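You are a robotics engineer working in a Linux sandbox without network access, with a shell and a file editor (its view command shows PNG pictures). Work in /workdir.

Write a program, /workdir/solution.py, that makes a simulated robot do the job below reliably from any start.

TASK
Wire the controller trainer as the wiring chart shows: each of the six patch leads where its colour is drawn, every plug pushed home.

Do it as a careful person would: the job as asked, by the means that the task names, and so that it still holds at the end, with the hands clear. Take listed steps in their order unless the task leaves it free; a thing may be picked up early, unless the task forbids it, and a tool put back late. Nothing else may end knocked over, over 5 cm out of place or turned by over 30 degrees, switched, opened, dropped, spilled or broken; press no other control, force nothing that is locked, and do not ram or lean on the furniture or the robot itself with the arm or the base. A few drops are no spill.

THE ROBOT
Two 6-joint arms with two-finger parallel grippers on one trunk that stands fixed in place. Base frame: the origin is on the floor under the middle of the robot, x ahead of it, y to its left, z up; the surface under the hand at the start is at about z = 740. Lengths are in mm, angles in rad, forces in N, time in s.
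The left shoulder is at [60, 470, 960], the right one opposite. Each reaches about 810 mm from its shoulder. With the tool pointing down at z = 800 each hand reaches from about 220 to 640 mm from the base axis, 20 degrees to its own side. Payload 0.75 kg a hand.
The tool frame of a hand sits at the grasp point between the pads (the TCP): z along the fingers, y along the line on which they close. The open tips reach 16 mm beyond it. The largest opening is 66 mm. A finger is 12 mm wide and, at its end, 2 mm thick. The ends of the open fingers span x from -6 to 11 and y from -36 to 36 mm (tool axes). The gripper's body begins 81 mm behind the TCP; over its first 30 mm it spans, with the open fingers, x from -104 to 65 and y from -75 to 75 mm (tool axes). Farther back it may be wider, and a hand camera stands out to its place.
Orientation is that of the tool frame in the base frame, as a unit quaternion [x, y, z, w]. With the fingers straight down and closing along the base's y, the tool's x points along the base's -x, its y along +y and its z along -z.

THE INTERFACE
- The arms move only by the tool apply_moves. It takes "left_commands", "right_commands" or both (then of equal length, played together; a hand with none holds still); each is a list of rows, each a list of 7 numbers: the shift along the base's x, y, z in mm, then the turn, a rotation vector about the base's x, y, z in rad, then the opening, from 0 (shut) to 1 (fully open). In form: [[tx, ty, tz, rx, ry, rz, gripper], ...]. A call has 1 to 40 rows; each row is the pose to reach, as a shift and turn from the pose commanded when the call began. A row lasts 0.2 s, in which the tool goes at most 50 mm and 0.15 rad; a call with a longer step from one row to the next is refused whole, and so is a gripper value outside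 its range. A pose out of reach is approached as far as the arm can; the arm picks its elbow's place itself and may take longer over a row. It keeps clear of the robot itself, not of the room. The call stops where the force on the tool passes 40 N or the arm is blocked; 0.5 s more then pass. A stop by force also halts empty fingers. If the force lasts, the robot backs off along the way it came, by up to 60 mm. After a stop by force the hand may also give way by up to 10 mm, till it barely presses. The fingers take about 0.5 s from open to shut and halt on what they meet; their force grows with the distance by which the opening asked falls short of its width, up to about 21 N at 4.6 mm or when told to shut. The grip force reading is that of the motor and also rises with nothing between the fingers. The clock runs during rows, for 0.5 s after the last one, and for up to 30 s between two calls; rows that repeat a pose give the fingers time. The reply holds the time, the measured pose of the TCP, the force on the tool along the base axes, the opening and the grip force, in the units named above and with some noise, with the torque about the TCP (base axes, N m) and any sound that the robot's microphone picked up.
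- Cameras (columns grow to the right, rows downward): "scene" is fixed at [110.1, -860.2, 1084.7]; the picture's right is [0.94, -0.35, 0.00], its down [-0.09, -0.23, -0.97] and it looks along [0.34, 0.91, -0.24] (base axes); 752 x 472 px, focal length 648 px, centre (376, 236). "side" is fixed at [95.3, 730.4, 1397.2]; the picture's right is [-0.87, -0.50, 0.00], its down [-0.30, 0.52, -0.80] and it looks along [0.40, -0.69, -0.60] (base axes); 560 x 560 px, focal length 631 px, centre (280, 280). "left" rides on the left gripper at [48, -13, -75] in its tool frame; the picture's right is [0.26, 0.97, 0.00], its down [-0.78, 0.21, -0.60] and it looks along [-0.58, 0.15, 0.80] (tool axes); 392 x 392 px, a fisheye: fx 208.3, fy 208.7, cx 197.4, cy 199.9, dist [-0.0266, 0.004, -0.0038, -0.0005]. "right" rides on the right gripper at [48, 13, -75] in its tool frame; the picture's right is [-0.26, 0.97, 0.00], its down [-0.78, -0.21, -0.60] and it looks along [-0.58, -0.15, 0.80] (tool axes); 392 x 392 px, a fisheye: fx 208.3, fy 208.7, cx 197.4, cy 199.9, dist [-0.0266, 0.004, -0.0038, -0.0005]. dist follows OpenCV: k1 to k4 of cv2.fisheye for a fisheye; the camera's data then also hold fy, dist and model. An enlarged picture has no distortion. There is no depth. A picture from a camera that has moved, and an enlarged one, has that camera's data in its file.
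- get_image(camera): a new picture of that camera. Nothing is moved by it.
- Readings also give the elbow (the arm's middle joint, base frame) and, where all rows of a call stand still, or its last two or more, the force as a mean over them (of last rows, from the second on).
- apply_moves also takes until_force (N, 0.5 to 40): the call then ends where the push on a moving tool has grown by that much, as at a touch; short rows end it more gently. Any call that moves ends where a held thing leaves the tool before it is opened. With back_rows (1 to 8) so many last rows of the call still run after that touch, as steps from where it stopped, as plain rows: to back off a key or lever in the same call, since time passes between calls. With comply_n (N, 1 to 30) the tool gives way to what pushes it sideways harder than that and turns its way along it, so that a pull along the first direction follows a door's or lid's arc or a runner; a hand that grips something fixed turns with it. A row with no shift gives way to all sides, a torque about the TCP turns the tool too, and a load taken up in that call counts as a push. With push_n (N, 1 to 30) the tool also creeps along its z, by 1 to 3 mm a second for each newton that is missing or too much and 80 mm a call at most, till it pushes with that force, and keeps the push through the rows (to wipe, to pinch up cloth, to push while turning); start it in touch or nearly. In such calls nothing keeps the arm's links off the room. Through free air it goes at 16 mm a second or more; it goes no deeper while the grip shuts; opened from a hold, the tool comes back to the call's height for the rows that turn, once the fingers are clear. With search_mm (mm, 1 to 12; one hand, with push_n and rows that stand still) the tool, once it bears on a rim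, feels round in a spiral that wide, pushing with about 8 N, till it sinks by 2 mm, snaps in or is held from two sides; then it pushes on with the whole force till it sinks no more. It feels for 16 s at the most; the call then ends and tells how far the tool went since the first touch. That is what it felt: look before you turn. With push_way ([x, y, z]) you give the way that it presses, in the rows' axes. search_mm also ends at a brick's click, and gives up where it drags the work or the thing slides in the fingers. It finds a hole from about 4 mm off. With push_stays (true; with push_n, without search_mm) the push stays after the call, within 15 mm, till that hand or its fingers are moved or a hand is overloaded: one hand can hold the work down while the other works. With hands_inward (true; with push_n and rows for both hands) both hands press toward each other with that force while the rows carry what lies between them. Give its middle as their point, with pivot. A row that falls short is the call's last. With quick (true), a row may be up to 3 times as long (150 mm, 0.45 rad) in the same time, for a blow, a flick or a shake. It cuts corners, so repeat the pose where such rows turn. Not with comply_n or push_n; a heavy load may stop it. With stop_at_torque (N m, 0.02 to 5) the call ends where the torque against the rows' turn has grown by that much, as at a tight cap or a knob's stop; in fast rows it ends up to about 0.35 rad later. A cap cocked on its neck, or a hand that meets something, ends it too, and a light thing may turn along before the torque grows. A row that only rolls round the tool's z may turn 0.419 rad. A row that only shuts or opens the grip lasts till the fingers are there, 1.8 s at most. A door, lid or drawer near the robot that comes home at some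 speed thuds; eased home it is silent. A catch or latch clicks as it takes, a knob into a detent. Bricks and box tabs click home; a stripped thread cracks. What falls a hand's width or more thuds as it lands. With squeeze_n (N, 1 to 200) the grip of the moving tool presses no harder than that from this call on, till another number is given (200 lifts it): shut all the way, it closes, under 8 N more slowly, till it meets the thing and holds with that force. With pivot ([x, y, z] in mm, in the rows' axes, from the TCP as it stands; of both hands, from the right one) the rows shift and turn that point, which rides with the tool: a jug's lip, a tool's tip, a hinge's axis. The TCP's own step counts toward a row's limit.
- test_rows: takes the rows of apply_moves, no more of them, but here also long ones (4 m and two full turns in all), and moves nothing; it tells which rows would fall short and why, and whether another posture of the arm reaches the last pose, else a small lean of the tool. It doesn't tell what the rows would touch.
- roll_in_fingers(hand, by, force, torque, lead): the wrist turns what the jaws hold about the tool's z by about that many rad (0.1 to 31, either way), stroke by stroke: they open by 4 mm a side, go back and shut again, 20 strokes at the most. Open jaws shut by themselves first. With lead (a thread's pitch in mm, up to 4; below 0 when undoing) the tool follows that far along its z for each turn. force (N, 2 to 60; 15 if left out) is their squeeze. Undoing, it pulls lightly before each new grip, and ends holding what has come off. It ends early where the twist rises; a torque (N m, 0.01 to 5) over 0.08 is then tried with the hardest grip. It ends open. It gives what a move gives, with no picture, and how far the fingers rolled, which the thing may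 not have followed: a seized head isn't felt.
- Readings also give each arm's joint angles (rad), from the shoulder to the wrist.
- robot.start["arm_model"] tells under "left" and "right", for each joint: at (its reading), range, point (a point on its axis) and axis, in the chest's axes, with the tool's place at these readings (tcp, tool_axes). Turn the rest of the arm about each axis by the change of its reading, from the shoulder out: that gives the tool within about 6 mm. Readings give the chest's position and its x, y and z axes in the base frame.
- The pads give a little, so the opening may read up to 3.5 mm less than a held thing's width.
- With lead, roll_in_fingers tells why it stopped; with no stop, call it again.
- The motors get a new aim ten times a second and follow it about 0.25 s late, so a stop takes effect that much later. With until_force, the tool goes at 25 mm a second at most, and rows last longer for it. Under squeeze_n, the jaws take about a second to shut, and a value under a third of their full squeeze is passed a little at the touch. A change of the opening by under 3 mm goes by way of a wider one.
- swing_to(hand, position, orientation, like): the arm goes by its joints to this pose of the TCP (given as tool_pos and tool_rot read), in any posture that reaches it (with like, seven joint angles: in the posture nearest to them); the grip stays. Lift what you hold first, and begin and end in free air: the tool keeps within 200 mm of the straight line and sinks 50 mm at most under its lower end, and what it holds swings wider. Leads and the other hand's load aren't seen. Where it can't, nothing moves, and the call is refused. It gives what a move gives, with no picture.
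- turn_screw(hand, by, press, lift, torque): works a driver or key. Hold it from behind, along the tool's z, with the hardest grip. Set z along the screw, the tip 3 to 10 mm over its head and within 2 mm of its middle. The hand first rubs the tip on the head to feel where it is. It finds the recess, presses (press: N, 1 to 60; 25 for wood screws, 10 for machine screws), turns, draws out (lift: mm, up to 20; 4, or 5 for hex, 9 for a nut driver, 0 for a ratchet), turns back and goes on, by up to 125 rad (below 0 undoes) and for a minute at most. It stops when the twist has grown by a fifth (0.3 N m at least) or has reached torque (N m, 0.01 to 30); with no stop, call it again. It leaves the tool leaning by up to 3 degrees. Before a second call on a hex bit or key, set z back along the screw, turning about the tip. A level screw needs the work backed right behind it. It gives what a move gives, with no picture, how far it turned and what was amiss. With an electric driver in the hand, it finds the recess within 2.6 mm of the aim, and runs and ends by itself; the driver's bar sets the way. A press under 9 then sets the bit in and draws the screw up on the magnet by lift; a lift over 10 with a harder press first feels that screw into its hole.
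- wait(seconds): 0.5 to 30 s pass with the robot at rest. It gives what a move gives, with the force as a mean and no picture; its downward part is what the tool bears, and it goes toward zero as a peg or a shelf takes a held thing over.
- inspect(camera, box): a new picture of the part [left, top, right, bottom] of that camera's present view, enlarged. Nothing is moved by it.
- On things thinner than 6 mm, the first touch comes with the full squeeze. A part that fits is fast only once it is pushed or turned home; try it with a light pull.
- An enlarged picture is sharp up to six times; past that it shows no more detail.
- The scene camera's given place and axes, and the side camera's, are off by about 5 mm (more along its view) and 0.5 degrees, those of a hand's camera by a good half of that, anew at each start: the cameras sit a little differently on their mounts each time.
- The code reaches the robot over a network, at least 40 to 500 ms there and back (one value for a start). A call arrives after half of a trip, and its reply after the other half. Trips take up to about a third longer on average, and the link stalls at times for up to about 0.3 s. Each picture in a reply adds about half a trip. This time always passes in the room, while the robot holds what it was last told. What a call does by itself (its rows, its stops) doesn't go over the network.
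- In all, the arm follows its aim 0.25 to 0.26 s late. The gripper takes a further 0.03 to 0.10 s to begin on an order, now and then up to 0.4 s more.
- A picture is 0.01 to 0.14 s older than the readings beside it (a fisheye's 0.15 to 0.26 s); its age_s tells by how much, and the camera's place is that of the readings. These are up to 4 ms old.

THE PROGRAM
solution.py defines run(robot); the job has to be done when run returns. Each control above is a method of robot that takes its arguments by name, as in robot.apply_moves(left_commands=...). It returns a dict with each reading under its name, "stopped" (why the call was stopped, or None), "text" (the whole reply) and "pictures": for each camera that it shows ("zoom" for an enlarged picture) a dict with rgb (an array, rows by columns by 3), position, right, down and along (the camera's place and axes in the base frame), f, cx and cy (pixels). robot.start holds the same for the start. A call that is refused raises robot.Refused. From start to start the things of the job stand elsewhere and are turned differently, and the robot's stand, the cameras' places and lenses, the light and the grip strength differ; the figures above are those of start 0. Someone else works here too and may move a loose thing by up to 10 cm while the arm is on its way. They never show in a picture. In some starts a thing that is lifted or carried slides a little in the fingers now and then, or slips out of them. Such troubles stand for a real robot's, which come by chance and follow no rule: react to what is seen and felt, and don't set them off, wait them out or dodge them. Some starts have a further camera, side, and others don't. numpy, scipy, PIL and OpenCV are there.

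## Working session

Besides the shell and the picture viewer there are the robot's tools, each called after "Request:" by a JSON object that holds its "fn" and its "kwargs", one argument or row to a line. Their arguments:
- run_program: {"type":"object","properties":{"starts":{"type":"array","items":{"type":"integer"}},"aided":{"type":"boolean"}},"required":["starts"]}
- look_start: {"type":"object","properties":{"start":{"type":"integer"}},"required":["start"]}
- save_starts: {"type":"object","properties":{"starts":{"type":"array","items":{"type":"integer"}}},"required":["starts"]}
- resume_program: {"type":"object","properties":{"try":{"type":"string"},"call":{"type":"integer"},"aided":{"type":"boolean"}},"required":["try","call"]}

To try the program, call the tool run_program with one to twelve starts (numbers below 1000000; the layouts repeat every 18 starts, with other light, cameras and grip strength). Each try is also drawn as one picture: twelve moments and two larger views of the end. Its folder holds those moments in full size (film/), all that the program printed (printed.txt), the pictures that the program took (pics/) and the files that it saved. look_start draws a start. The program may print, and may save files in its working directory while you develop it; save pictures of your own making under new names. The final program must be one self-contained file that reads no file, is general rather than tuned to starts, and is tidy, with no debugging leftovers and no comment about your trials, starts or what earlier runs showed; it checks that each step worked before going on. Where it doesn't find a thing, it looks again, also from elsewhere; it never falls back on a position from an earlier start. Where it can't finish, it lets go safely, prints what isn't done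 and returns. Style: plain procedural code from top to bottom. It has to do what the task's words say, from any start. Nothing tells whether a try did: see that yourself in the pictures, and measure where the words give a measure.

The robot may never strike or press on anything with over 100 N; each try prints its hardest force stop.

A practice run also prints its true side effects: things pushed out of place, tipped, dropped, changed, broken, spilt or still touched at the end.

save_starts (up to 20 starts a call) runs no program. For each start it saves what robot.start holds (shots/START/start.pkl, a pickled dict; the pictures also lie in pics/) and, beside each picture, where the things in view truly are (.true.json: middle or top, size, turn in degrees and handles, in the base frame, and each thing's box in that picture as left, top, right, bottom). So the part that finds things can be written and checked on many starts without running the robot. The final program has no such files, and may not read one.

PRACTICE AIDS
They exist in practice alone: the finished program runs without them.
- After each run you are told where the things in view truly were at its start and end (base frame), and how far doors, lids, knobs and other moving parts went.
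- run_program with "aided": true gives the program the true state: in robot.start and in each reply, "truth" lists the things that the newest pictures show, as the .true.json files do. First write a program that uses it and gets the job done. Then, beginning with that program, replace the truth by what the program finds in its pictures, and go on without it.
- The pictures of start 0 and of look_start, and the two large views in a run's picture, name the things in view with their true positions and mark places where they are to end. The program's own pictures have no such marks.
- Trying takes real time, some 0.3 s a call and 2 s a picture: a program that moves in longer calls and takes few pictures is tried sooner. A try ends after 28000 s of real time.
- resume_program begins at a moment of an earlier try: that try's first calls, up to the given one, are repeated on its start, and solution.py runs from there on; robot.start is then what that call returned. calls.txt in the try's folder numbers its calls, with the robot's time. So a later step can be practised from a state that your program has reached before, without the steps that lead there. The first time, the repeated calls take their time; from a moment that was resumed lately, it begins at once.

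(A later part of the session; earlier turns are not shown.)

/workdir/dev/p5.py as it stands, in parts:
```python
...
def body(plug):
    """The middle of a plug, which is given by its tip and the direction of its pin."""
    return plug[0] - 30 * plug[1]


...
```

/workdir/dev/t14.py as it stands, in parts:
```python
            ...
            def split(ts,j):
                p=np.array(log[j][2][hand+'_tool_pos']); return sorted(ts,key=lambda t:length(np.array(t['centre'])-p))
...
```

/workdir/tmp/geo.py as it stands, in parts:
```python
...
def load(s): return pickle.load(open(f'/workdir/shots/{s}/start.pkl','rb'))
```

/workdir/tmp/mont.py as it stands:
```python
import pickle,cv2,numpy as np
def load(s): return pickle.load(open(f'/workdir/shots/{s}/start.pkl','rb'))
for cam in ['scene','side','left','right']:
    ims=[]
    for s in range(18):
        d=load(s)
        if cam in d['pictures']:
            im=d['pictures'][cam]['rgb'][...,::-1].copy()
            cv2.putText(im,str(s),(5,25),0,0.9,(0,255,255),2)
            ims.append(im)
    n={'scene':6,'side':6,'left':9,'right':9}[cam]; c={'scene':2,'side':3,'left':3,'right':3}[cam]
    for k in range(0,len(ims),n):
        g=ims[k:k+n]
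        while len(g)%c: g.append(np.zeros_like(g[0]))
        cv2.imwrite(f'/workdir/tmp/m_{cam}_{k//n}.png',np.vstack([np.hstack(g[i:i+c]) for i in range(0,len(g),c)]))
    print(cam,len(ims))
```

```bash
cd /workdir/dev; cat brief.py seg.py mont.py tr2.py rec.py dbg.py; python brief.py 023_start52 | cut -c1-260 | tail -30
```

```text
import re,sys,glob
for f in sorted(glob.glob(f'/workdir/runs/{sys.argv[1]}/log.txt')):
    print('==',f.split('/')[-2]); cur=[]; t0=0
    for l in open(f):
        m=re.match(r'\[(\d+) (\d+)s(?: #(\d+))?\] (\w+|=====)(.*)',l)
        if not m: cur.append(l.strip()[:100]); continue
        n,t,k,w,rest=m.groups(); rest=re.sub(r'\s+',' ',rest).replace('[ ','[').strip()
        if w=='plan':
            x=rest.split('}')[1].split(); cur.append(f"P{rest.split()[1]}(c{x[0]} s{x[1]} {x[2][0]})")
        elif w=='move':
            v=re.findall(r'-?\d+\.?\d*',rest); cur.append('M'+(f"{rest[0]}{float(v[0]):.0f}>{float(v[4]):.0f},{float(v[5]):.0f}@{float(v[7]):.0f}" if v else '-'))
        elif w=='confirm':
            x=rest.split(); p=float(rest.split('pitch ')[1].split()[0]); cur.append(('x'+k if float(x[1])<=.65 else 'c'+(f'{p:.0f}' if abs(p)>8 else '')))
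        elif w=='tracked':
            v=list(map(float,re.findall(r'-?\d+\.?\d*',rest)))
            if abs(v[0])+abs(v[1])>4 or v[-1]<.39 or v[-2]<3: cur.append(f'T({v[0]:.0f},{v[1]:.0f},{v[5]:.0f}deg,{v[-2]},{v[-1]})')
        elif w=='peck': cur.append('k'+rest.split()[0])
        elif w=='grip': cur.append('G'+rest.split()[0])
        elif w=='down':
            v=list(map(float,re.findall(r'-?\d+\.?\d*',rest)))
            if sum(a*a for a in v[:3])>16: cur.append(f'DOWN{v[:3]}'.replace(' ',''))
        elif w=='push': cur.append('SNAP' if 'snap' in rest else 'z'+re.findall(r'-?\d+\.?\d*',rest)[3].split('.')[0])
        elif w=='STOPPED' and 'sank' not in rest and 'felt' not in rest and 'search' not in rest: cur.append('!'+n+rest.split('): ')[-1][:22].replace(' ','_'))
        elif w=='laid' and float(rest.split()[0])<9: cur.append('LAID-EMPTY')
        elif w in('lost','none','regrasp','shifted','doubt','Traceback','sweep','unplug','tug'): cur.append(w+rest[:25])
        elif w=='=====':
            s=' '.join(cur); s=re.sub(r'(x\d+)( x\d+)+( x\d+)',lambda m:m.group(1)+'..'+m.group(3).strip(),s)
            print(f' {n} +{int(t)-t0}s {rest}: {s}'[:230]); cur=[]; t0=int(t)
        if 'joint path' in rest: cur.append('JP')
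    if cur: print('  ',' '.join(cur)[:600])
import sys,re
for a in sys.argv[2:]:
    st,n,*back=a.split(':'); L=open(f'/workdir/runs/{sys.argv[1]}_start{st}/log.txt').read().split('\n'); i=max(k for k,l in enumerate(L) if l.startswith(f'[{n} '))
    j=max(k for k in range(i+1) if ' plan ' in L[k]) if not back else i-int(back[0])
    print('==',a)
    for l in L[j:i+1]:
        l=re.sub(r'\s+',' ',l).replace('[ ','[').replace('; the commanded pose is now the measured one','').replace(' tool went since the first touch','')
        if 'it sank' not in l: print(l[:150])
import cv2,glob,numpy as np,pickle,sys
from p3 import *
ims=[]
for a in sys.argv[2:]:
    s,k=a.split(':'); run=f'/workdir/runs/{sys.argv[1]}_start{s}'
    if k.isdigit():
        view,plug,panel=pickle.load(open(f'{run}/dbg/{int(k):03d}.pkl','rb')); im=view['rgb'][...,::-1].copy(); P=[]
        if plug is not None: P=plug_outline(*plug,view['place'],57)[0][::2]
        if panel is not None: P=np.vstack([panel[0]+around(q,9)@panel[1].T for q in SOCKETS])
        for p in (project(view,P) if len(P) else []): cv2.circle(im,tuple(np.clip(p,-999,999).astype(int)),1,(255,0,255),-1)
    else:
        im=cv2.imread(sorted(glob.glob(f'{run}/dbg/shot*{k}*'))[-1]); h,w=im.shape[:2]; im=cv2.resize(im,(392,int(392*h/w)),interpolation=cv2.INTER_AREA)[:392]; im=np.vstack([im,np.zeros((392-len(im),392,3),np.uint8)])
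    cv2.putText(im,a,(3,14),0,.5,(0,255,255),1); ims.append(im)
while len(ims)%4 and len(ims)>4: ims.append(ims[0]*0)
cv2.imwrite('/workdir/tmp/a.png',np.vstack([np.hstack(ims[i:i+4]) for i in range(0,len(ims),4)]))
import sys,pickle,glob
from p1 import *
np.set_printoptions(precision=1,suppress=True,linewidth=220)
st,log=pickle.load(open(f'/workdir/runs/{sys.argv[1]}/calls.pkl','rb'))
col=sys.argv[2]
for i in range(int(sys.argv[3])-1,min(len(log),int(sys.argv[4]))):
    name,kw,r=log[i]
    h='left' if 'left_commands' in kw else 'right' if 'right_commands' in kw else None
    T=[t for t in r.get('truth',[]) if t['name']==col+' plug' and t['centre'][2]>770]
    s=' '.join(f"{np.array(t['centre']).astype(int)} t{t['tilt']} {t['foot_top_z']}" for t in T)
    if h: print(i+1,h[0],len(kw[h+'_commands']),np.array(kw[h+'_commands'][-1][:3]),np.array(r[h+'_tool_pos']),np.array(r[h+'_ft_force']).round(),r[h+'_gripper_width'],r.get('heard',''),r.get('stopped') or '',s)
import pickle, numpy as np, cv2, os, time
np.set_printoptions(precision=1,suppress=True,linewidth=250)
class Rec:
    def __init__(s,robot): s.r=robot; s.start=robot.start; s.Refused=robot.Refused; s.log=[]; s.truth=robot.start.get('truth'); s.n=0; s.k=0; s.t=0; s.cams={c:dict({k:x for k,x in v.items() if k!='rgb'},size=v['rgb'].shape[:2]) for c,v in robot.start.get('pictures',{}).items() if c in('scene','side')}
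    def __getattr__(s,name):
        def f(**kw):
            r=getattr(s.r,name)(**kw); s.n+=1; s.t=r.get('time_s',s.t)
            s.log.append((name,kw,{k:v for k,v in r.items() if k!='pictures'}))
            if r.get('truth'): s.truth=r['truth']
            if r.get('stopped'): s.logger('STOPPED',r['stopped'])
            return r
        return f
    def logger(s,*a,view=None,plug=None,panel=None):
        import p3
        tag=''
        if view is not None:
            s.k+=1; tag=f' #{s.k}'; os.makedirs('dbg',exist_ok=True)
            pickle.dump((view,plug,panel),open(f'dbg/{s.k:03d}.pkl','wb'))
        for n in p3.state['note']: a=a+('NOTE',n)
        p3.state['note'].clear()
        with open('log.txt','a') as f: print(f'[{s.n} {s.t:.0f}s{tag}]',*a,file=f)
    def height(s,socket):
        import p5
        p=p5.socket_place(socket); T=[t for t in s.truth or [] if t['name']==p5.state['seated'][socket]+' plug' and p5.length(np.array(t['centre'])-p-[0,0,15])<25]
        return round((sum(T[0]['foot_top_z'])+T[0]['centre'][2]-776-833-805)/3,1)+.01 if T else None
    def snap(s,name):
        import p3
        p3.state['cams']=s.cams
        pickle.dump({k:v for k,v in p3.state.items() if k not in('robot','reading','logger','views','sightings')},open(f'state_{s.n}.pkl','wb')); s.logger('=====',name)
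    def shot(s,label):
        import p3
        m=p3.state['panel'][0]; ims=[]
        for cam in ('scene','side'):
            c=s.cams.get(cam)
            if not c: continue
            d=m+[-20,0,10]-np.array(c['position']); z=d@c['along']; u,v=c['cx']+c['f']*(d@c['right'])/z,c['cy']+c['f']*(d@c['down'])/z; h=c['f']*250/z
            H,W=c['size']; box=[max(0,int(u-h)),max(0,int(v-h*.7)),min(W,int(u+h)),min(H,int(v+h*.7))]
            im=s.inspect(camera=cam,box=box)['pictures']['zoom']['rgb'][...,::-1]; os.makedirs('dbg',exist_ok=True); cv2.imwrite(f'dbg/shot_{s.n:04d}_{cam}_{label}.jpg',im)
    def save(s): pickle.dump(({k:v for k,v in s.start.items() if k!='pictures'},s.log),open('calls.pkl','wb'))
def restore(robot):
    """when resumed: load the state saved at the same robot time in an earlier run of this start"""
    import p3,glob
    t=robot.start.get('time_s',99)
    if t<1: return False
    start=os.getcwd().split('_start')[1]; want=open('/workdir/dev/resume.txt').read().split()
    f=[f'/workdir/runs/{w.split(":")[0]}/state_{w.split(":")[1]}.pkl' for w in want if w.split(':')[0].endswith('_start'+start)][0]
    p3.state.update(pickle.load(open(f,'rb'))); robot.n=int(f.split('state_')[1][:-4]); robot.t=t
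    import json
    cams={c:json.load(open(g)) for c in ('left','right','scene','side') for g in glob.glob(os.path.dirname(f)+f'/pics/000_{c}.json')}
    if 'left' not in p3.state['lens']: p3.state['lens']={h:([cams[h]['cx'],cams[h]['cy']],cams[h]['f'],392) for h in ('left','right')}
    if 'cams' in p3.state: robot.cams=p3.state['cams']
    else: robot.cams={c:dict(v,size=(472,752) if c=='scene' else (560,560)) for c,v in cams.items() if c in('scene','side')}; p3.state['cams']=robot.cams
    p3.state['reading']=robot.wait(seconds=0.5)
    return True
# usage: dbg.py run_start k1 k2 ... | run_start shots [camera]
import sys,glob,pickle
from p3 import *
run=glob.glob(f'/workdir/runs/{sys.argv[1]}*')[0]; ims=[]
if sys.argv[2]=='shots':
    fs=sorted(glob.glob(run+'/dbg/shot*'+(sys.argv[3] if len(sys.argv)>3 else '')+'*'))
    if len(sys.argv)>4: fs=fs[int(sys.argv[4]):int(sys.argv[5])]
    for f in fs:
        im=cv2.resize(cv2.imread(f),(520,364),interpolation=cv2.INTER_AREA); cv2.putText(im,f.split('shot_')[1][:-4],(3,14),0,.5,(0,255,255),1); ims.append(im)
    n=3
else:
    ks=[k for a in sys.argv[2:] for k in (range(int(a.split('-')[0]),int(a.split('-')[-1])+1))]
    for k in ks:
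        view,plug,panel=pickle.load(open(f'{run}/dbg/{k:03d}.pkl','rb')); im=view['rgb'][...,::-1].copy(); P=[]
        if plug is not None: P=plug_outline(*plug,view['place'],57)[0]
        if panel is not None: P=np.vstack([panel[0]+around(s,9)@panel[1].T for s in SOCKETS])
        if len(P):
            for p in project(view,P): cv2.circle(im,tuple(np.clip(p,-999,999).astype(int)),1,(255,0,255),-1)
        cv2.putText(im,str(k),(3,14),0,.5,(0,255,255),1); ims.append(im)
    n=4
while len(ims)%n and len(ims)>n: ims.append(ims[0]*0)
cv2.imwrite('/workdir/tmp/a.png',np.vstack([np.hstack(ims[i:i+n]) for i in range(0,len(ims),n)]))
== 023_start52
 55 +192s surveyed: 
 96 +78s yellow 0 1: c c P2(c0.9 s-90 l) c c G10.9 kSNAP
 116 +43s yellow 1 1: c20 P8(c7.6 s0 l) Ml90>398,242@-20 x13 x14 G10.9
 153 +69s yellow 2 2: c P8(c2.3 s0 l) x16 c G10.9 kSNAP
 194 +82s black 0 3: c c P3(c1.5 s-99 r) c c G10.9 kSNAP
 216 +53s black 1 3: c P7(c7.7 s0 r) Mr90>394,-178@20 x38 x39 G11.5
 253 +69s black 2 4: c P7(c2.5 s0 r) c c G10.9 kSNAP
 278 +66s blue 0 4: c c P1(c0.2 s56 l) Ml50>358,292@40 c c G10.9
 323 +75s blue 1 5: x55 c c P1(c0.2 s-13 l) c c G10.9 kSNAP
 346 +52s blue 2 5: c P9(c5.7 s0 l) Ml90>398,292@20 c c G11.8
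 367 +41s blue 3 5: c P9(cinf s0 N) Ml90>318,268@60 c c G11.5
 405 +68s blue 4 6: c P9(c2.2 s0 l) c c G10.9 kSNAP
 496 +154s white 0 6: c x85..x118 !472the_force_on_the_tool_ x119..x122 Mr90>474,-179@80 c c G10.9
 564 +140s white 1 6: T(-21,8,-5deg,0.0,0.23) T(108,-195,12deg,0.4,0.11) T(-91,146,-2deg,0.0,0.4) c x129..x135 c P4(c0.2 s-60 r) c c G10.9 Mr51>354,-228@-40
 616 +111s white 2 6: T(-14,-4,-6deg,0.3,0.12) T(108,-200,8deg,0.4,0.13) T(-91,148,-2deg,0.0,0.37) c x154 c P4(c0.7 s-123 r) c c G10.9 Mr51>394,-204@20
 668 +113s white 3 6: T(-40,2,-5deg,0.0,0.17) T(103,-127,-3deg,0.8,0.24) T(-91,146,-2deg,0.0,0.4) c12 x173 c P4(c0.7 s-122 r) c c G11.2 Mr51>314,-228@-60
 720 +114s white 4 6: T(-40,2,-5deg,0.0,0.18) T(100,-87,6deg,0.8,0.15) T(-96,71,0deg,0.0,0.27) c x192 c P4(c0.7 s-125 r) c c G10.9 Mr51>394,-154@20
 771 +115s white 5 6: T(-40,2,-5deg,0.0,0.17) T(101,-125,-5deg,0.6,0.17) T(-91,146,-2deg,0.0,0.4) c c P4(c0.7 s-128 r) c c G10.9 Mr51>394,-179@20
 823 +115s white 6 6: T(-40,2,-5deg,0.0,0.17) T(103,-127,-3deg,0.7,0.18) T(-91,144,-2deg,0.0,0.39) c x229 c P4(c0.8 s-125 r) c c G10.9 Mr51>434,-229@-20
 874 +110s white 7 6: T(-40,2,-5deg,0.0,0.19) T(103,-128,-3deg,0.7,0.18) T(-91,144,-2deg,0.0,0.36) c x248 x249 P4(c0.2 s-117 r) x250 x251 G11.5 Mr51>354,-228@-40
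 926 +111s white 8 6: T(-29,-76,-5deg,0.0,0.22) T(108,-166,6deg,0.5,0.07) T(-97,149,0deg,0.0,0.35) c x267 c P4(c0.7 s-108 r) c c G10.9 Mr51>274,-168@-80
 979 +111s white 9 6: T(7,-13,-6deg,0.4,0.32) T(-96,77,-0deg,0.0,0.22) T(-91,146,-2deg,0.0,0.39) c x286 x287 c P4(c1.5 s-111 r) c c G10.9 Mr51>314,-203@-60
 1032 +114s white 10 6: T(14,-41,-9deg,0.6,0.14) T(-77,61,1deg,0.3,0.14) T(-91,146,-2deg,0.0,0.39) c x306 c P4(c0.9 s-110 r) c c G10.9 Mr56>394,-204@0
 1086 +116s white 11 6: T(-30,24,-3deg,0.3,0.13) T(102,-126,-4deg,0.8,0.2) T(-91,146,-2deg,0.0,0.41) c x325 x326 c P4(c0.2 s-110 r) c c G10.9 Mr51>474,-229@0
   T(-29,-76,-5deg,0.0,0.23) T(-96,69,-0deg,0.0,0.24) T(-91,148,-2deg,0.0,0.41) T(-30,-113,-5deg,0.2,0.2) T(-97,147,-0deg,0.0,0.36) T(-91,154,-2deg,0.0,0.26) T(-16,52,-5deg,0.0,0.24) T(-98,69,-0deg,0.0,0.26) T(-93,146,-2deg,0.0,0.42) T(-30,123,-5deg,0.1,0.14) 
```

```bash
cd /workdir/dev; python seg.py 023 52:472:42 | cut -c1-170; python tr2.py 023_start52 blue 455 480; ls /workdir/runs/023_start52/dbg | grep shot | head -40
```

```text
== 52:472:42
[391 867s] aim 8 [-0.1 0.2 8. ]
[392 870s] aim 4 [0.6 0.8 5. ]
[393 871s] aim 3.5 [0.4 -0.1 1.9]
[399 880s] peck SNAP [0.8 0.9 -14. ] 10.9 drift [0. 0. 0.] stray [0. 0. 0.] NOTE [0.8, 0.2, -2.5] NOTE (7, [-0.1, 0.1, -4.2]) NOTE (0, [-0.1, 0.1, -4.
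[401 882s #82] standing 9 blue 0.0 true 0.01
[405 888s] ===== blue 4 6
[407 893s #83] tracked [-0.1 -0.4 0.9] [0.3 -0.2 0.2] 4.6 0.75
[411 905s #84] confirm white 0.99 [534.3 -361.9 746.7] 18.0 pitch 2.0 slid 0.2
[412 905s #85] confirm white 0.4 [467.7 -526.7 749.9] 94.0 pitch 16.0 slid -0.9
[415 914s #86] confirm white 0.5 [681.3 566. 748.4] -85.0 pitch 9.0 slid -1.1
[416 914s #87] confirm white 0.49 [682.5 565.5 746.2] -90.0 pitch 0.0 slid -0.5
[417 914s #88] confirm white 0.37 [523.6 622.7 746.4] 0.0 pitch -1.0 slid 0.4
[418 914s #89] confirm white 0.16 [591.2 674.1 761.2] 34.0 pitch 43.0 slid -0.1
[421 919s #90] confirm white 0.5 [470.3 -526.5 750.7] 91.0 pitch 19.0 slid 0.1
[424 924s #91] confirm white 0 [487.5 -99.7 796.1] 10.0 pitch -0.0 slid 0.0
[425 924s #92] confirm white 0 [498. -87.7 796.1] -90.0 pitch -0.0 slid 0.0
[428 929s #93] confirm white 0.27 [439. 632.3 749.1] -24.0 pitch 12.0 slid 0.1
[429 929s #94] confirm white 0.47 [315.9 550.5 749.3] -92.0 pitch 13.0 slid 0.2
[430 929s #95] confirm white 0.43 [394.1 550.2 747.3] -94.0 pitch 5.0 slid 0.8
[431 929s #96] confirm white 0.36 [519.9 619.4 751.2] 13.0 pitch 20.0 slid -1.4
[434 936s #97] confirm white 0 [166. -299.2 746.1] 90.0 pitch -0.0 slid 0.0
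[437 940s #98] confirm white 0.42 [168.9 -160. 746.3] 75.0 pitch -1.0 slid 0.6
[438 940s #99] confirm white 0.48 [334.4 -98.4 795.7] 178.0 pitch 2.0 slid 0.4
[439 940s #100] confirm white 0.48 [334.9 -46.3 795.5] 178.0 pitch 3.0 slid 0.7
[440 940s #101] confirm white 0 [482. -96.7 796.1] 10.0 pitch -0.0 slid 0.0
[443 946s #102] confirm white 0.33 [275.6 617.9 746.5] -146.0 pitch 1.0 slid 1.6
[444 946s #103] confirm white 0.51 [392.1 551.2 748.6] -91.0 pitch 10.0 slid 1.2
[445 946s #104] confirm white 0.49 [323.2 542. 746.3] 180.0 pitch 1.0 slid 0.3
[446 946s #105] confirm white 0.34 [442.3 622.6 746.2] 59.0 pitch -0.0 slid -1.9
[449 955s #106] confirm white 0.47 [500.3 156.2 802.9] 85.0 pitch 31.0 slid 13.7
[450 955s #107] confirm white 0.13 [665.3 277.8 746.6] 168.0 pitch 2.0 slid -0.2
[454 968s #108] confirm white 0.49 [176.1 -190.1 746.4] 90.0 pitch 1.0 slid 0.8
[455 968s #109] confirm white 0.41 [176.5 -25.1 748. ] -92.0 pitch 8.0 slid 2.0
[456 968s #110] confirm white 0.19 [175.9 0.4 746.2] 90.0 pitch -0.0 slid 1.7
[460 978s #111] confirm white 0.4 [170.4 192.1 749.7] -86.0 pitch 14.0 slid 0.5
[461 978s #112] confirm white 0.37 [336.6 164.3 796.1] -175.0 pitch -0.0 slid 0.9
[462 978s #113] confirm white 0 [470. 160.8 796.1] 20.0 pitch -0.0 slid 0.0
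[465 984s #114] confirm white 0.42 [378.8 -92.1 796.4] 180.0 pitch 1.0 slid -0.2
[466 984s #115] confirm white 0.44 [342. -11.1 798.2] 165.0 pitch 8.0 slid 0.2
[467 984s #116] confirm white 0.4 [413.2 -22.9 796.7] 51.0 pitch -2.0 slid -0.1
[470 992s #117] confirm white 0.37 [171.8 -21.8 746.5] 90.0 pitch 2.0 slid 0.9
[471 992s #118] confirm white 0.36 [172.5 61.2 748.3] -76.0 pitch -9.0 slid 2.6
[472 996s] STOPPED stopped in row 7 (left hand): the force on the tool passed its limit at 40 N (the readings are from after the stop)
457 r 17 [  79.2 -293.2   62. ] [ 328.8 -447.1 1022.8] [-0.  0. -1.] 23.0   [454  95 805] t0 [776.0, 833.0] [362  12 805] t0 [776.0, 833.0]
458 l 12 [  22.3 -175.9  -70.4] [355.6 275.4 952. ] [ 1. -0.  0.] 23.0   [454  95 805] t0 [776.0, 833.0] [362  12 805] t0 [776.0, 833.0]
463 l 14 [ 109.8 -230.3    3.8] [465.8  45.2 949.5] [-2.  2.  0.] 23.0   [454  95 805] t0 [776.0, 833.0] [362  12 805] t0 [776.0, 833.0]
468 l 24 [-194.3  -12.9    5.8] [295.1  45.6 944.7] [  8.   8. -10.] 21.8   [420 103 805] t10 [776.0, 834.0] [344  10 804] t0 [776.0, 833.0]
472 l 10 [-45.9 156.   11.4] [244.  161.6 915.6] [-1.  1. -2.] 23.0  stopped in row 7 (left hand): the force on the tool passed its limit at 40 N (the readings are from after the stop); the commanded pose is now the measured one [380 125 806] t3 [777.0, 835.0] [294  37 806] t6 [776.0, 835.0]
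473 l 7 [ 5.2 40.  40.5] [252.1 195.7 949.7] [  7. -10.  -9.] 23.0   [365 150 806] t4 [777.0, 835.0] [267  76 806] t9 [776.0, 835.0]
479 r 2 [0. 0. 0.] [ 329.2 -447.3 1024.3] [-1. -0.  0.] 25.8   [365 150 806] t4 [777.0, 835.0] [267  77 806] t9 [776.0, 835.0]
480 r 18 [ 203.6   82.9 -203.2] [ 529.2 -365.6  814.2] [1. 0. 1.] 25.8   [365 150 806] t4 [777.0, 835.0] [267  77 806] t9 [777.0, 835.0]
shot_0094_scene_yellow0.jpg
shot_0095_side_yellow0.jpg
shot_0114_scene_yellow1.jpg
shot_0115_side_yellow1.jpg
shot_0151_scene_yellow2.jpg
shot_0152_side_yellow2.jpg
shot_0192_scene_black0.jpg
shot_0193_side_black0.jpg
shot_0214_scene_black1.jpg
shot_0215_side_black1.jpg
shot_0251_scene_black2.jpg
shot_0252_side_black2.jpg
shot_0276_scene_blue0.jpg
shot_0277_side_blue0.jpg
shot_0321_scene_blue1.jpg
shot_0322_side_blue1.jpg
shot_0344_scene_blue2.jpg
shot_0345_side_blue2.jpg
shot_0365_scene_blue3.jpg
shot_0366_side_blue3.jpg
shot_0403_scene_blue4.jpg
shot_0404_side_blue4.jpg
shot_0494_scene_white0.jpg
shot_0495_side_white0.jpg
shot_0562_scene_white1.jpg
shot_0563_side_white1.jpg
shot_0614_scene_white2.jpg
shot_0615_side_white2.jpg
shot_0666_scene_white3.jpg
shot_0667_side_white3.jpg
shot_0718_scene_white4.jpg
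shot_0719_side_white4.jpg
shot_0769_scene_white5.jpg
shot_0770_side_white5.jpg
shot_0821_scene_white6.jpg
shot_0822_side_white6.jpg
shot_0872_scene_white7.jpg
shot_0873_side_white7.jpg
shot_0924_scene_white8.jpg
shot_0925_side_white8.jpg
```

```bash
cd /workdir/dev; python mont.py 023 52:scene_blue4 52:side_blue4 52:scene_white0 52:side_white0 52:84 52:114 52:117 52:118
```

```text
(no output)
```

View /workdir/tmp/a.png

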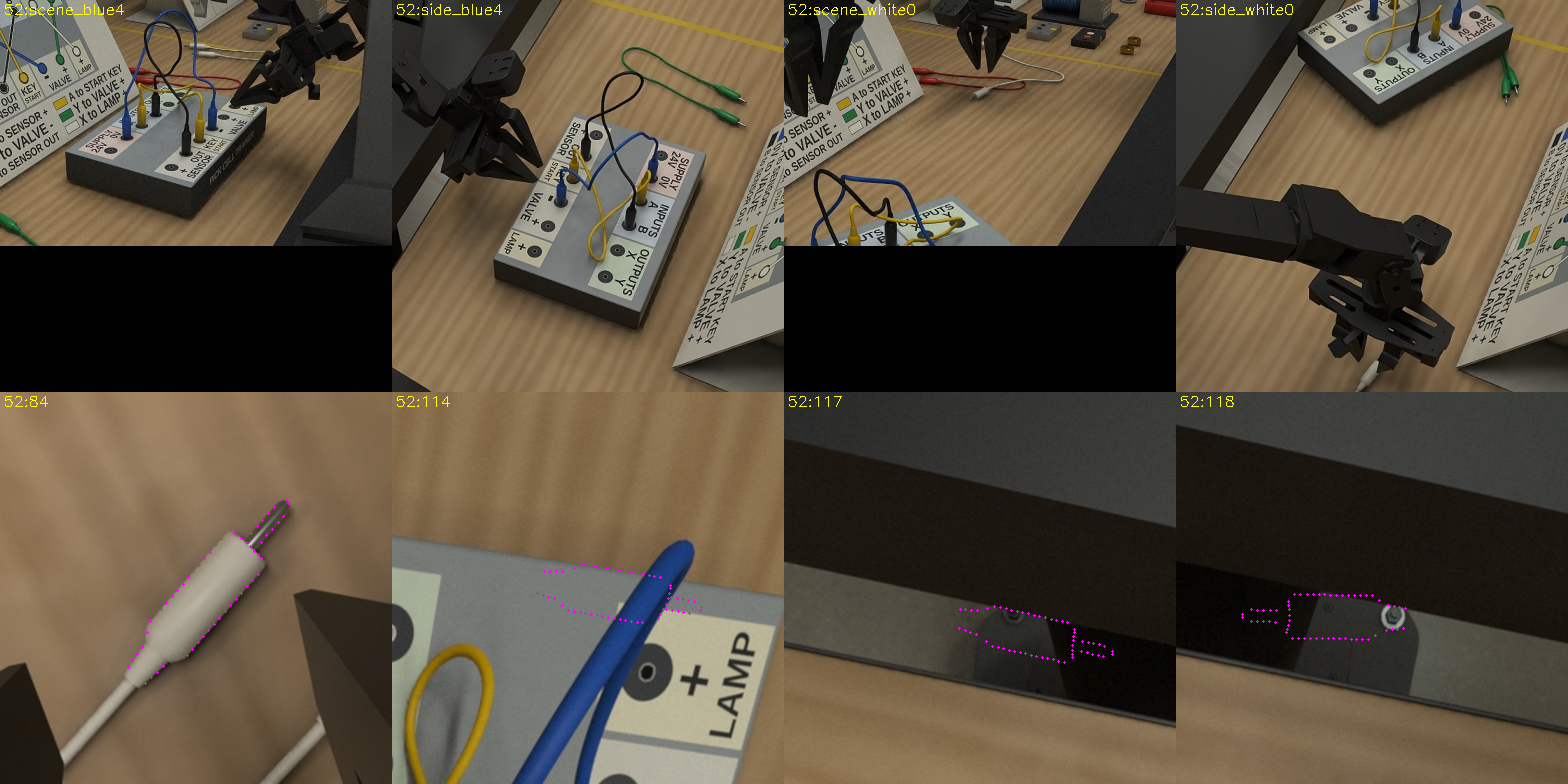

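```bash
cd /workdir/dev; ls /workdir/runs/023_start52/pics | wc -l; ls /workdir/runs/023_start52/pics | sed -n '1,12p'; python - <<'E'
import pickle,numpy as np
from p5 import *
np.set_printoptions(precision=0,suppress=True)
s=pickle.load(open('/workdir/runs/023_start52/state_405.pkl','rb'))
print({c:[body(p) for p in v] for c,v in s['loose'].items()}, s['panel'][0])
st,log=pickle.load(open('/workdir/runs/023_start52/calls.pkl','rb'))
for i in range(404,416): print(i+1,log[i][0],{k:v for k,v in log[i][1].items() if 'commands' not in k}, log[i][2].get('right_tool_pos'))
E
ls /workdir/runs/023_start52/pics | grep -E '^(40[89]|41[0-2])'
```

```text
972
000_left.json
000_left.png
000_right.json
000_right.png
000_scene.json
000_scene.png
000_side.json
000_side.png
004_zoom.json
004_zoom.png
009_zoom.json
009_zoom.png
{'red': [array([ 581., -184.,  746.]), array([ 618., -215.,  746.])], 'blue': [], 'yellow': [], 'black': [], 'white': [array([ 536., -364.,  746.]), array([521., 621., 746.])], 'green': [array([515., 282., 746.]), array([504., 330., 746.])]} [406.  32. 790.]
405 wait {'seconds': 0.5} [328.7, -448.3, 1042.4]
406 apply_moves {} [328.7, -448.3, 1042.4]
407 inspect {'camera': 'left', 'box': [96, 49, 301, 253]} None
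408 apply_moves {} [328.7, -448.3, 1042.4]
409 apply_moves {} [527.9, -379.3, 950.7]
410 inspect {'camera': 'right', 'box': [90, 43, 308, 261]} None
411 inspect {'camera': 'right', 'box': [165, 114, 230, 180]} None
412 inspect {'camera': 'right', 'box': [181, 227, 246, 293]} None
413 apply_moves {} [528.8, -379.1, 951.7]
414 inspect {'camera': 'left', 'box': [99, 44, 312, 257]} None
415 inspect {'camera': 'left', 'box': [280, 130, 346, 196]} None
416 inspect {'camera': 'left', 'box': [283, 135, 348, 201]} None
409_zoom.json
409_zoom.png
410_zoom.json
410_zoom.png
```

```bash
cd /workdir/runs/023_start52/pics; ls | grep -E '^4[0-3].*png' | tr '\n' ' '; python - <<'E'
import cv2,numpy as np,glob
fs=['409_zoom.png','410_zoom.png','419_zoom.png','422_zoom.png']
fs=[f for f in fs if glob.glob(f)]
ims=[cv2.resize(cv2.imread(f),None,fx=1.3,fy=1.3) for f in fs]
cv2.imwrite('/workdir/tmp/a.png',np.hstack(ims[:3]))
E
```

```text
409_zoom.png 410_zoom.png 414_zoom.png 415_zoom.png 420_zoom.png 422_zoom.png 427_zoom.png 430_zoom.png 431_zoom.png 434_zoom.png 435_zoom.png 437_zoom.png Traceback (most recent call last):
  File "<stdin>", line 5, in <module>
    return _nx.concatenate(arrs, 1, dtype=dtype, casting=casting)
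           ~~~~~~~~~~~~~~~^^^^^^^^^^^^^^^^^^^^^^^^^^^^^^^^^^^^^^^
ValueError: all the input array dimensions except for the concatenation axis must match exactly, but along dimension 0, the array at index 0 has size 614 and the array at index 1 has size 728
```

View /workdir/tmp/a.png

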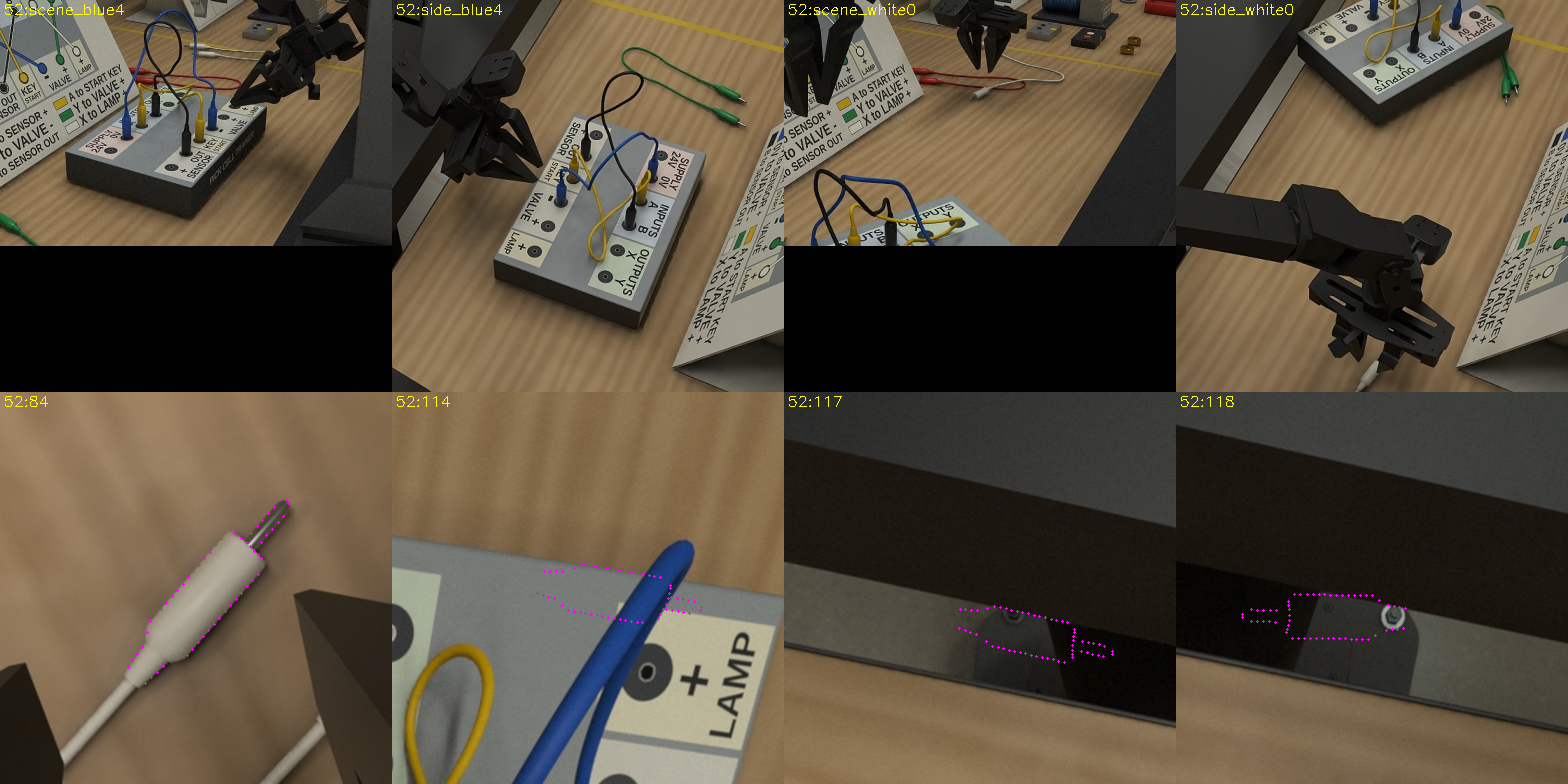

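```bash
cd /workdir/runs/023_start52/pics; ls | grep png | wc -l; python - <<'E'
import cv2,numpy as np,glob,json
fs=sorted(glob.glob('*_zoom.png'))
sel=[]
for f in fs:
    j=json.load(open(f[:-4]+'.json'))
    if 820<int(f.split('_')[0])<0: pass
    n=int(f.split('_')[0])
    if 400<n<520: sel.append(f); print(f, j.get('camera'), np.round(j['position']), round(j['f']))
E
```

```text
486
409_zoom.png None [  28.  815. 1236.] 1297
410_zoom.png None [ 584. -613. 1620.] 1184
414_zoom.png None [ 322.  266. 1047.] 271
415_zoom.png None [ 322.  266. 1047.] 1172
420_zoom.png None [297. 224. 877.] 526
422_zoom.png None [281. 236. 861.] 494
427_zoom.png None [303. 248. 891.] 758
430_zoom.png None [266. -20. 886.] 267
431_zoom.png None [266. -20. 886.] 728
434_zoom.png None [266. -20. 863.] 360
435_zoom.png None [266. -20. 863.] 730
437_zoom.png None [266. -20. 849.] 336
447_zoom.png None [266. -19. 826.] 325
449_zoom.png None [  28.  815. 1236.] 1297
450_zoom.png None [ 584. -613. 1620.] 1184
453_zoom.png None [ 410.    3. 1084.] 280
456_zoom.png None [ 540. -367. 1040.] 252
457_zoom.png None [ 540. -367. 1040.] 1129
458_zoom.png None [ 540. -367. 1040.] 1085
461_zoom.png None [ 524.  622. 1037.] 260
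462_zoom.png None [ 524.  622. 1037.] 763
463_zoom.png None [ 524.  622. 1037.] 771
464_zoom.png None [ 524.  622. 1037.] 1109
465_zoom.png None [ 524.  622. 1037.] 833
467_zoom.png None [ 480. -383. 1048.] 258
468_zoom.png None [ 480. -383. 1048.] 1127
470_zoom.png None [ 478. -233. 1049.] 252
471_zoom.png None [ 478. -233. 1050.] 723
472_zoom.png None [ 478. -233. 1050.] 753
474_zoom.png None [ 478.  441. 1047.] 272
475_zoom.png None [ 478.  441. 1047.] 786
476_zoom.png None [ 478.  441. 1048.] 636
477_zoom.png None [ 478.  441. 1048.] 764
478_zoom.png None [ 478.  441. 1048.] 700
480_zoom.png None [ 341. -378. 1051.] 276
481_zoom.png None [ 341. -378. 1051.] 776
483_zoom.png None [ 349. -200. 1046.] 252
484_zoom.png None [ 349. -200. 1046.] 627
485_zoom.png None [ 349. -200. 1046.] 653
486_zoom.png None [ 349. -200. 1047.] 647
487_zoom.png None [ 349. -200. 1047.] 729
489_zoom.png None [ 338.  440. 1047.] 280
490_zoom.png None [ 338.  440. 1047.] 766
491_zoom.png None [ 338.  440. 1047.] 864
492_zoom.png None [ 338.  440. 1047.] 826
493_zoom.png None [ 338.  440. 1047.] 632
495_zoom.png None [ 479.  291. 1040.] 263
496_zoom.png None [ 480.  291. 1040.] 885
497_zoom.png None [ 480.  291. 1040.] 629
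501_zoom.png None [ 241. -149. 1047.] 265
502_zoom.png None [ 241. -149. 1047.] 1019
503_zoom.png None [ 241. -149. 1047.] 708
504_zoom.png None [ 241. -149. 1047.] 620
507_zoom.png None [ 348.  261. 1039.] 256
508_zoom.png None [ 348.  261. 1039.] 670
509_zoom.png None [ 348.  261. 1039.] 689
510_zoom.png None [ 347.  261. 1039.] 697
512_zoom.png None [ 467.   28. 1037.] 252
513_zoom.png None [ 467.   28. 1037.] 630
514_zoom.png None [ 467.   28. 1037.] 732
515_zoom.png None [ 467.   28. 1037.] 796
517_zoom.png None [ 282.   39. 1032.] 250
518_zoom.png None [ 281.   39. 1032.] 712
519_zoom.png None [ 281.   38. 1032.] 814
```

```bash
cd /workdir/runs/023_start52/pics; python - <<'E'
import cv2,numpy as np,glob
fs=['456_zoom.png','467_zoom.png','470_zoom.png']
ims=[cv2.resize(cv2.imread(f),(520,520),interpolation=cv2.INTER_CUBIC) for f in fs]
cv2.imwrite('/workdir/tmp/a.png',np.hstack(ims[:3]))
E
```

```text
(no output)
```

View /workdir/tmp/a.png

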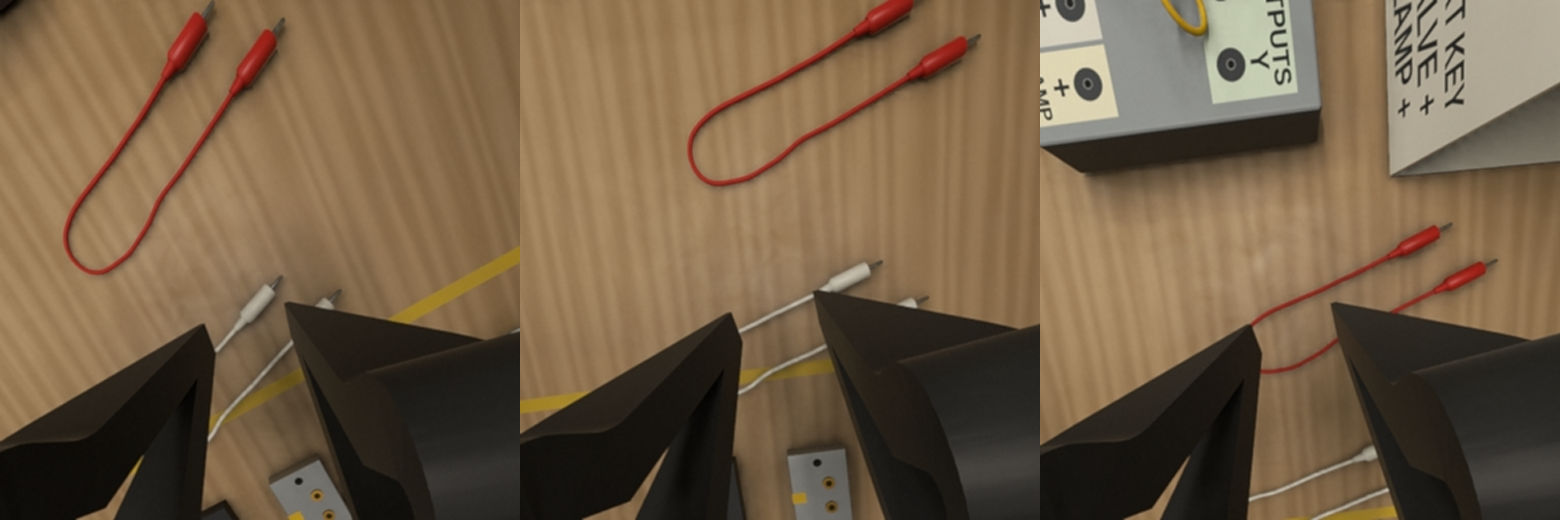

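```bash
cd /workdir/dev; python brief.py 023_start37 | sed 's/sweep[^s]*//g' | cut -c1-240 | head -24; grep -E 'confirm|trouble' ../runs/023_start37/log.txt | sed -n '/#10[0-9]\]/,/#16[0-9]\]/p' | cut -c1-130 | head -50
```

```text
== 023_start37
 55 +204s surveyed: 
 94 +85s yellow 0 1: c c P2(c0.4 s-56 l) c c G10.9 kSNAP
 111 +43s yellow 1 1: c P8(c4.5 s0 l) Ml115>442,229@-20 c c DOWN[4.3,1.2,6.8] lost19.1
 133 +51s yellow 2 1: c P8(c4.4 s0 l) Ml90>404,228@-20 c c G11.7
 168 +74s yellow 3 2: c P8(c0.9 s0 l) c c G11.2 kSNAP
 357 +347s black 0 2: c c P3(c0.9 s-78 r) c c G11.1 kSNAP ss kmiss kmiss
 412 +108s black 1 3: c c P3(c1.3 s-52 r) c c G11.1 
 476 +136s black 2 2: x111..x124 unplug3 1.0 Mr51>484,-215@0
 539 +124s black 3 3: c c9 P3(c2.2 s-22 r) c9 c9 G11.5 ss kSNAP
 603 +144s black 4 2: x148..x158 unplug3 0.4 Mr51>485,-215@0
 687 +155s black 5 3: c c P3(c0.4 s-45 r) c c G11.2 ss kmiss kmiss kmiss
 754 +148s black 6 2: x191..x202 unplug3 0.7 Mr51>485,-215@0
 809 +112s black 7 3: c c P3(c0.3 s-26 r) c c G11.1 
 875 +149s black 8 2: x223..x236 unplug3 0.7 Mr51>484,-215@0
 970 +178s black 9 3: c c P3(c2.2 s-19 r) c c G11.8 ss kmiss kmiss kmiss
 1001 +73s black 10 3: x269 c P7(c3.7 s0 r) Mr50>444,-191@100 c c G11.7
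 1022 +42s black 11 3: x273 c P7(c3.5 s0 r) c c G13.8 lost13.8
 1044 +53s black 12 3: c P7(c5.9 s0 r) Mr65>485,-191@80 c c G12.0
 1110 +151s black 13 2: x281..x291 unplug3 1.3 !1105the_held_thing_left_th
```

```bash
cd /workdir/dev; grep -E '#(11[1-4]|148|149|191|192|223|224|281|282)\]' ../runs/023_start37/log.txt | cut -c1-130;  python mont.py 023 37:scene_black1.j 37:111 37:scene_black3 37:148 37:scene_black5 37:191 37:223 37:281; python - <<'E'
import pickle,numpy as np
st,log=pickle.load(open('/workdir/runs/023_start37/calls.pkl','rb'))
for i in (415,542,690,812,1047):
    for j in range(i,i+30):
        T=[t for t in log[j][2].get('truth',[]) if t['name']=='black plug' and t['centre'][2]<780]
        if T: print(j,T[0]); break
E
```

```text
[415 920s #111] confirm black 0.26 [466.6 -48.4 799.3] 176.0 pitch 15.0 slid 0.6
[422 934s #112] confirm black 0.31 [365.  -94.4 797.8] -101.0 pitch -10.0 slid 4.3
[425 940s #113] confirm black 0.33 [427.1  -3.5 796.8] -150.0 pitch 5.0 slid 0.8
[428 946s #114] confirm black 0.33 [362.4 -88.7 807.9] 77.0 pitch 36.0 slid 0.3
[548 1191s #148] confirm black 0.3 [ 318.5 -524.3  747. ] 80.0 pitch -6.0 slid 2.6
[554 1207s #149] confirm black 0.43 [406.3 -38.3 797.8] 108.0 pitch -9.0 slid 2.9
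[696 1491s #191] confirm black 0.21 [ 358.7 -588.3  749.4] 56.0 pitch 16.0 slid -0.7
[697 1491s #192] confirm black 0 [ 348.5 -515.1  745.6] 0.0 pitch -0.0 slid 0.0
[816 1747s #223] confirm black 0.3 [455.3 -89.5 797.1] -161.0 pitch -6.0 slid 1.3
[819 1753s #224] confirm black 0.39 [ 349.1 -592.4  746.2] 1.0 pitch 2.0 slid 1.9
[1047 2234s #281] confirm black 0.4 [459.4 -36.2 796.1] 112.0 pitch -2.0 slid 1.4
[1048 2234s #282] confirm black 0.46 [ 486.6 -176.3  750. ] 100.0 pitch -17.0 slid 5.8
415 {'name': 'black plug', 'centre': [393.0, -125.0, 758.0], 'size': [12.0, 12.0, 57.0], 'yaw': 82.0, 'tilt': 52, 'foot_top_z': [735.0, 781.0]}
542 {'name': 'black plug', 'centre': [456.0, -123.0, 758.0], 'size': [12.0, 12.0, 57.0], 'yaw': 103.0, 'tilt': 52, 'foot_top_z': [734.0, 782.0]}
690 {'name': 'black plug', 'centre': [499.0, -124.0, 768.0], 'size': [12.0, 12.0, 57.0], 'yaw': 110.0, 'tilt': 14, 'foot_top_z': [738.0, 797.0]}
812 {'name': 'black plug', 'centre': [475.0, -123.0, 757.0], 'size': [12.0, 12.0, 57.0], 'yaw': 106.0, 'tilt': 56, 'foot_top_z': [735.0, 779.0]}
1047 {'name': 'black plug', 'centre': [470.0, -150.0, 749.0], 'size': [12.0, 12.0, 57.0], 'yaw': -82.0, 'tilt': 101, 'foot_top_z': [737.0, 760.0]}
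```

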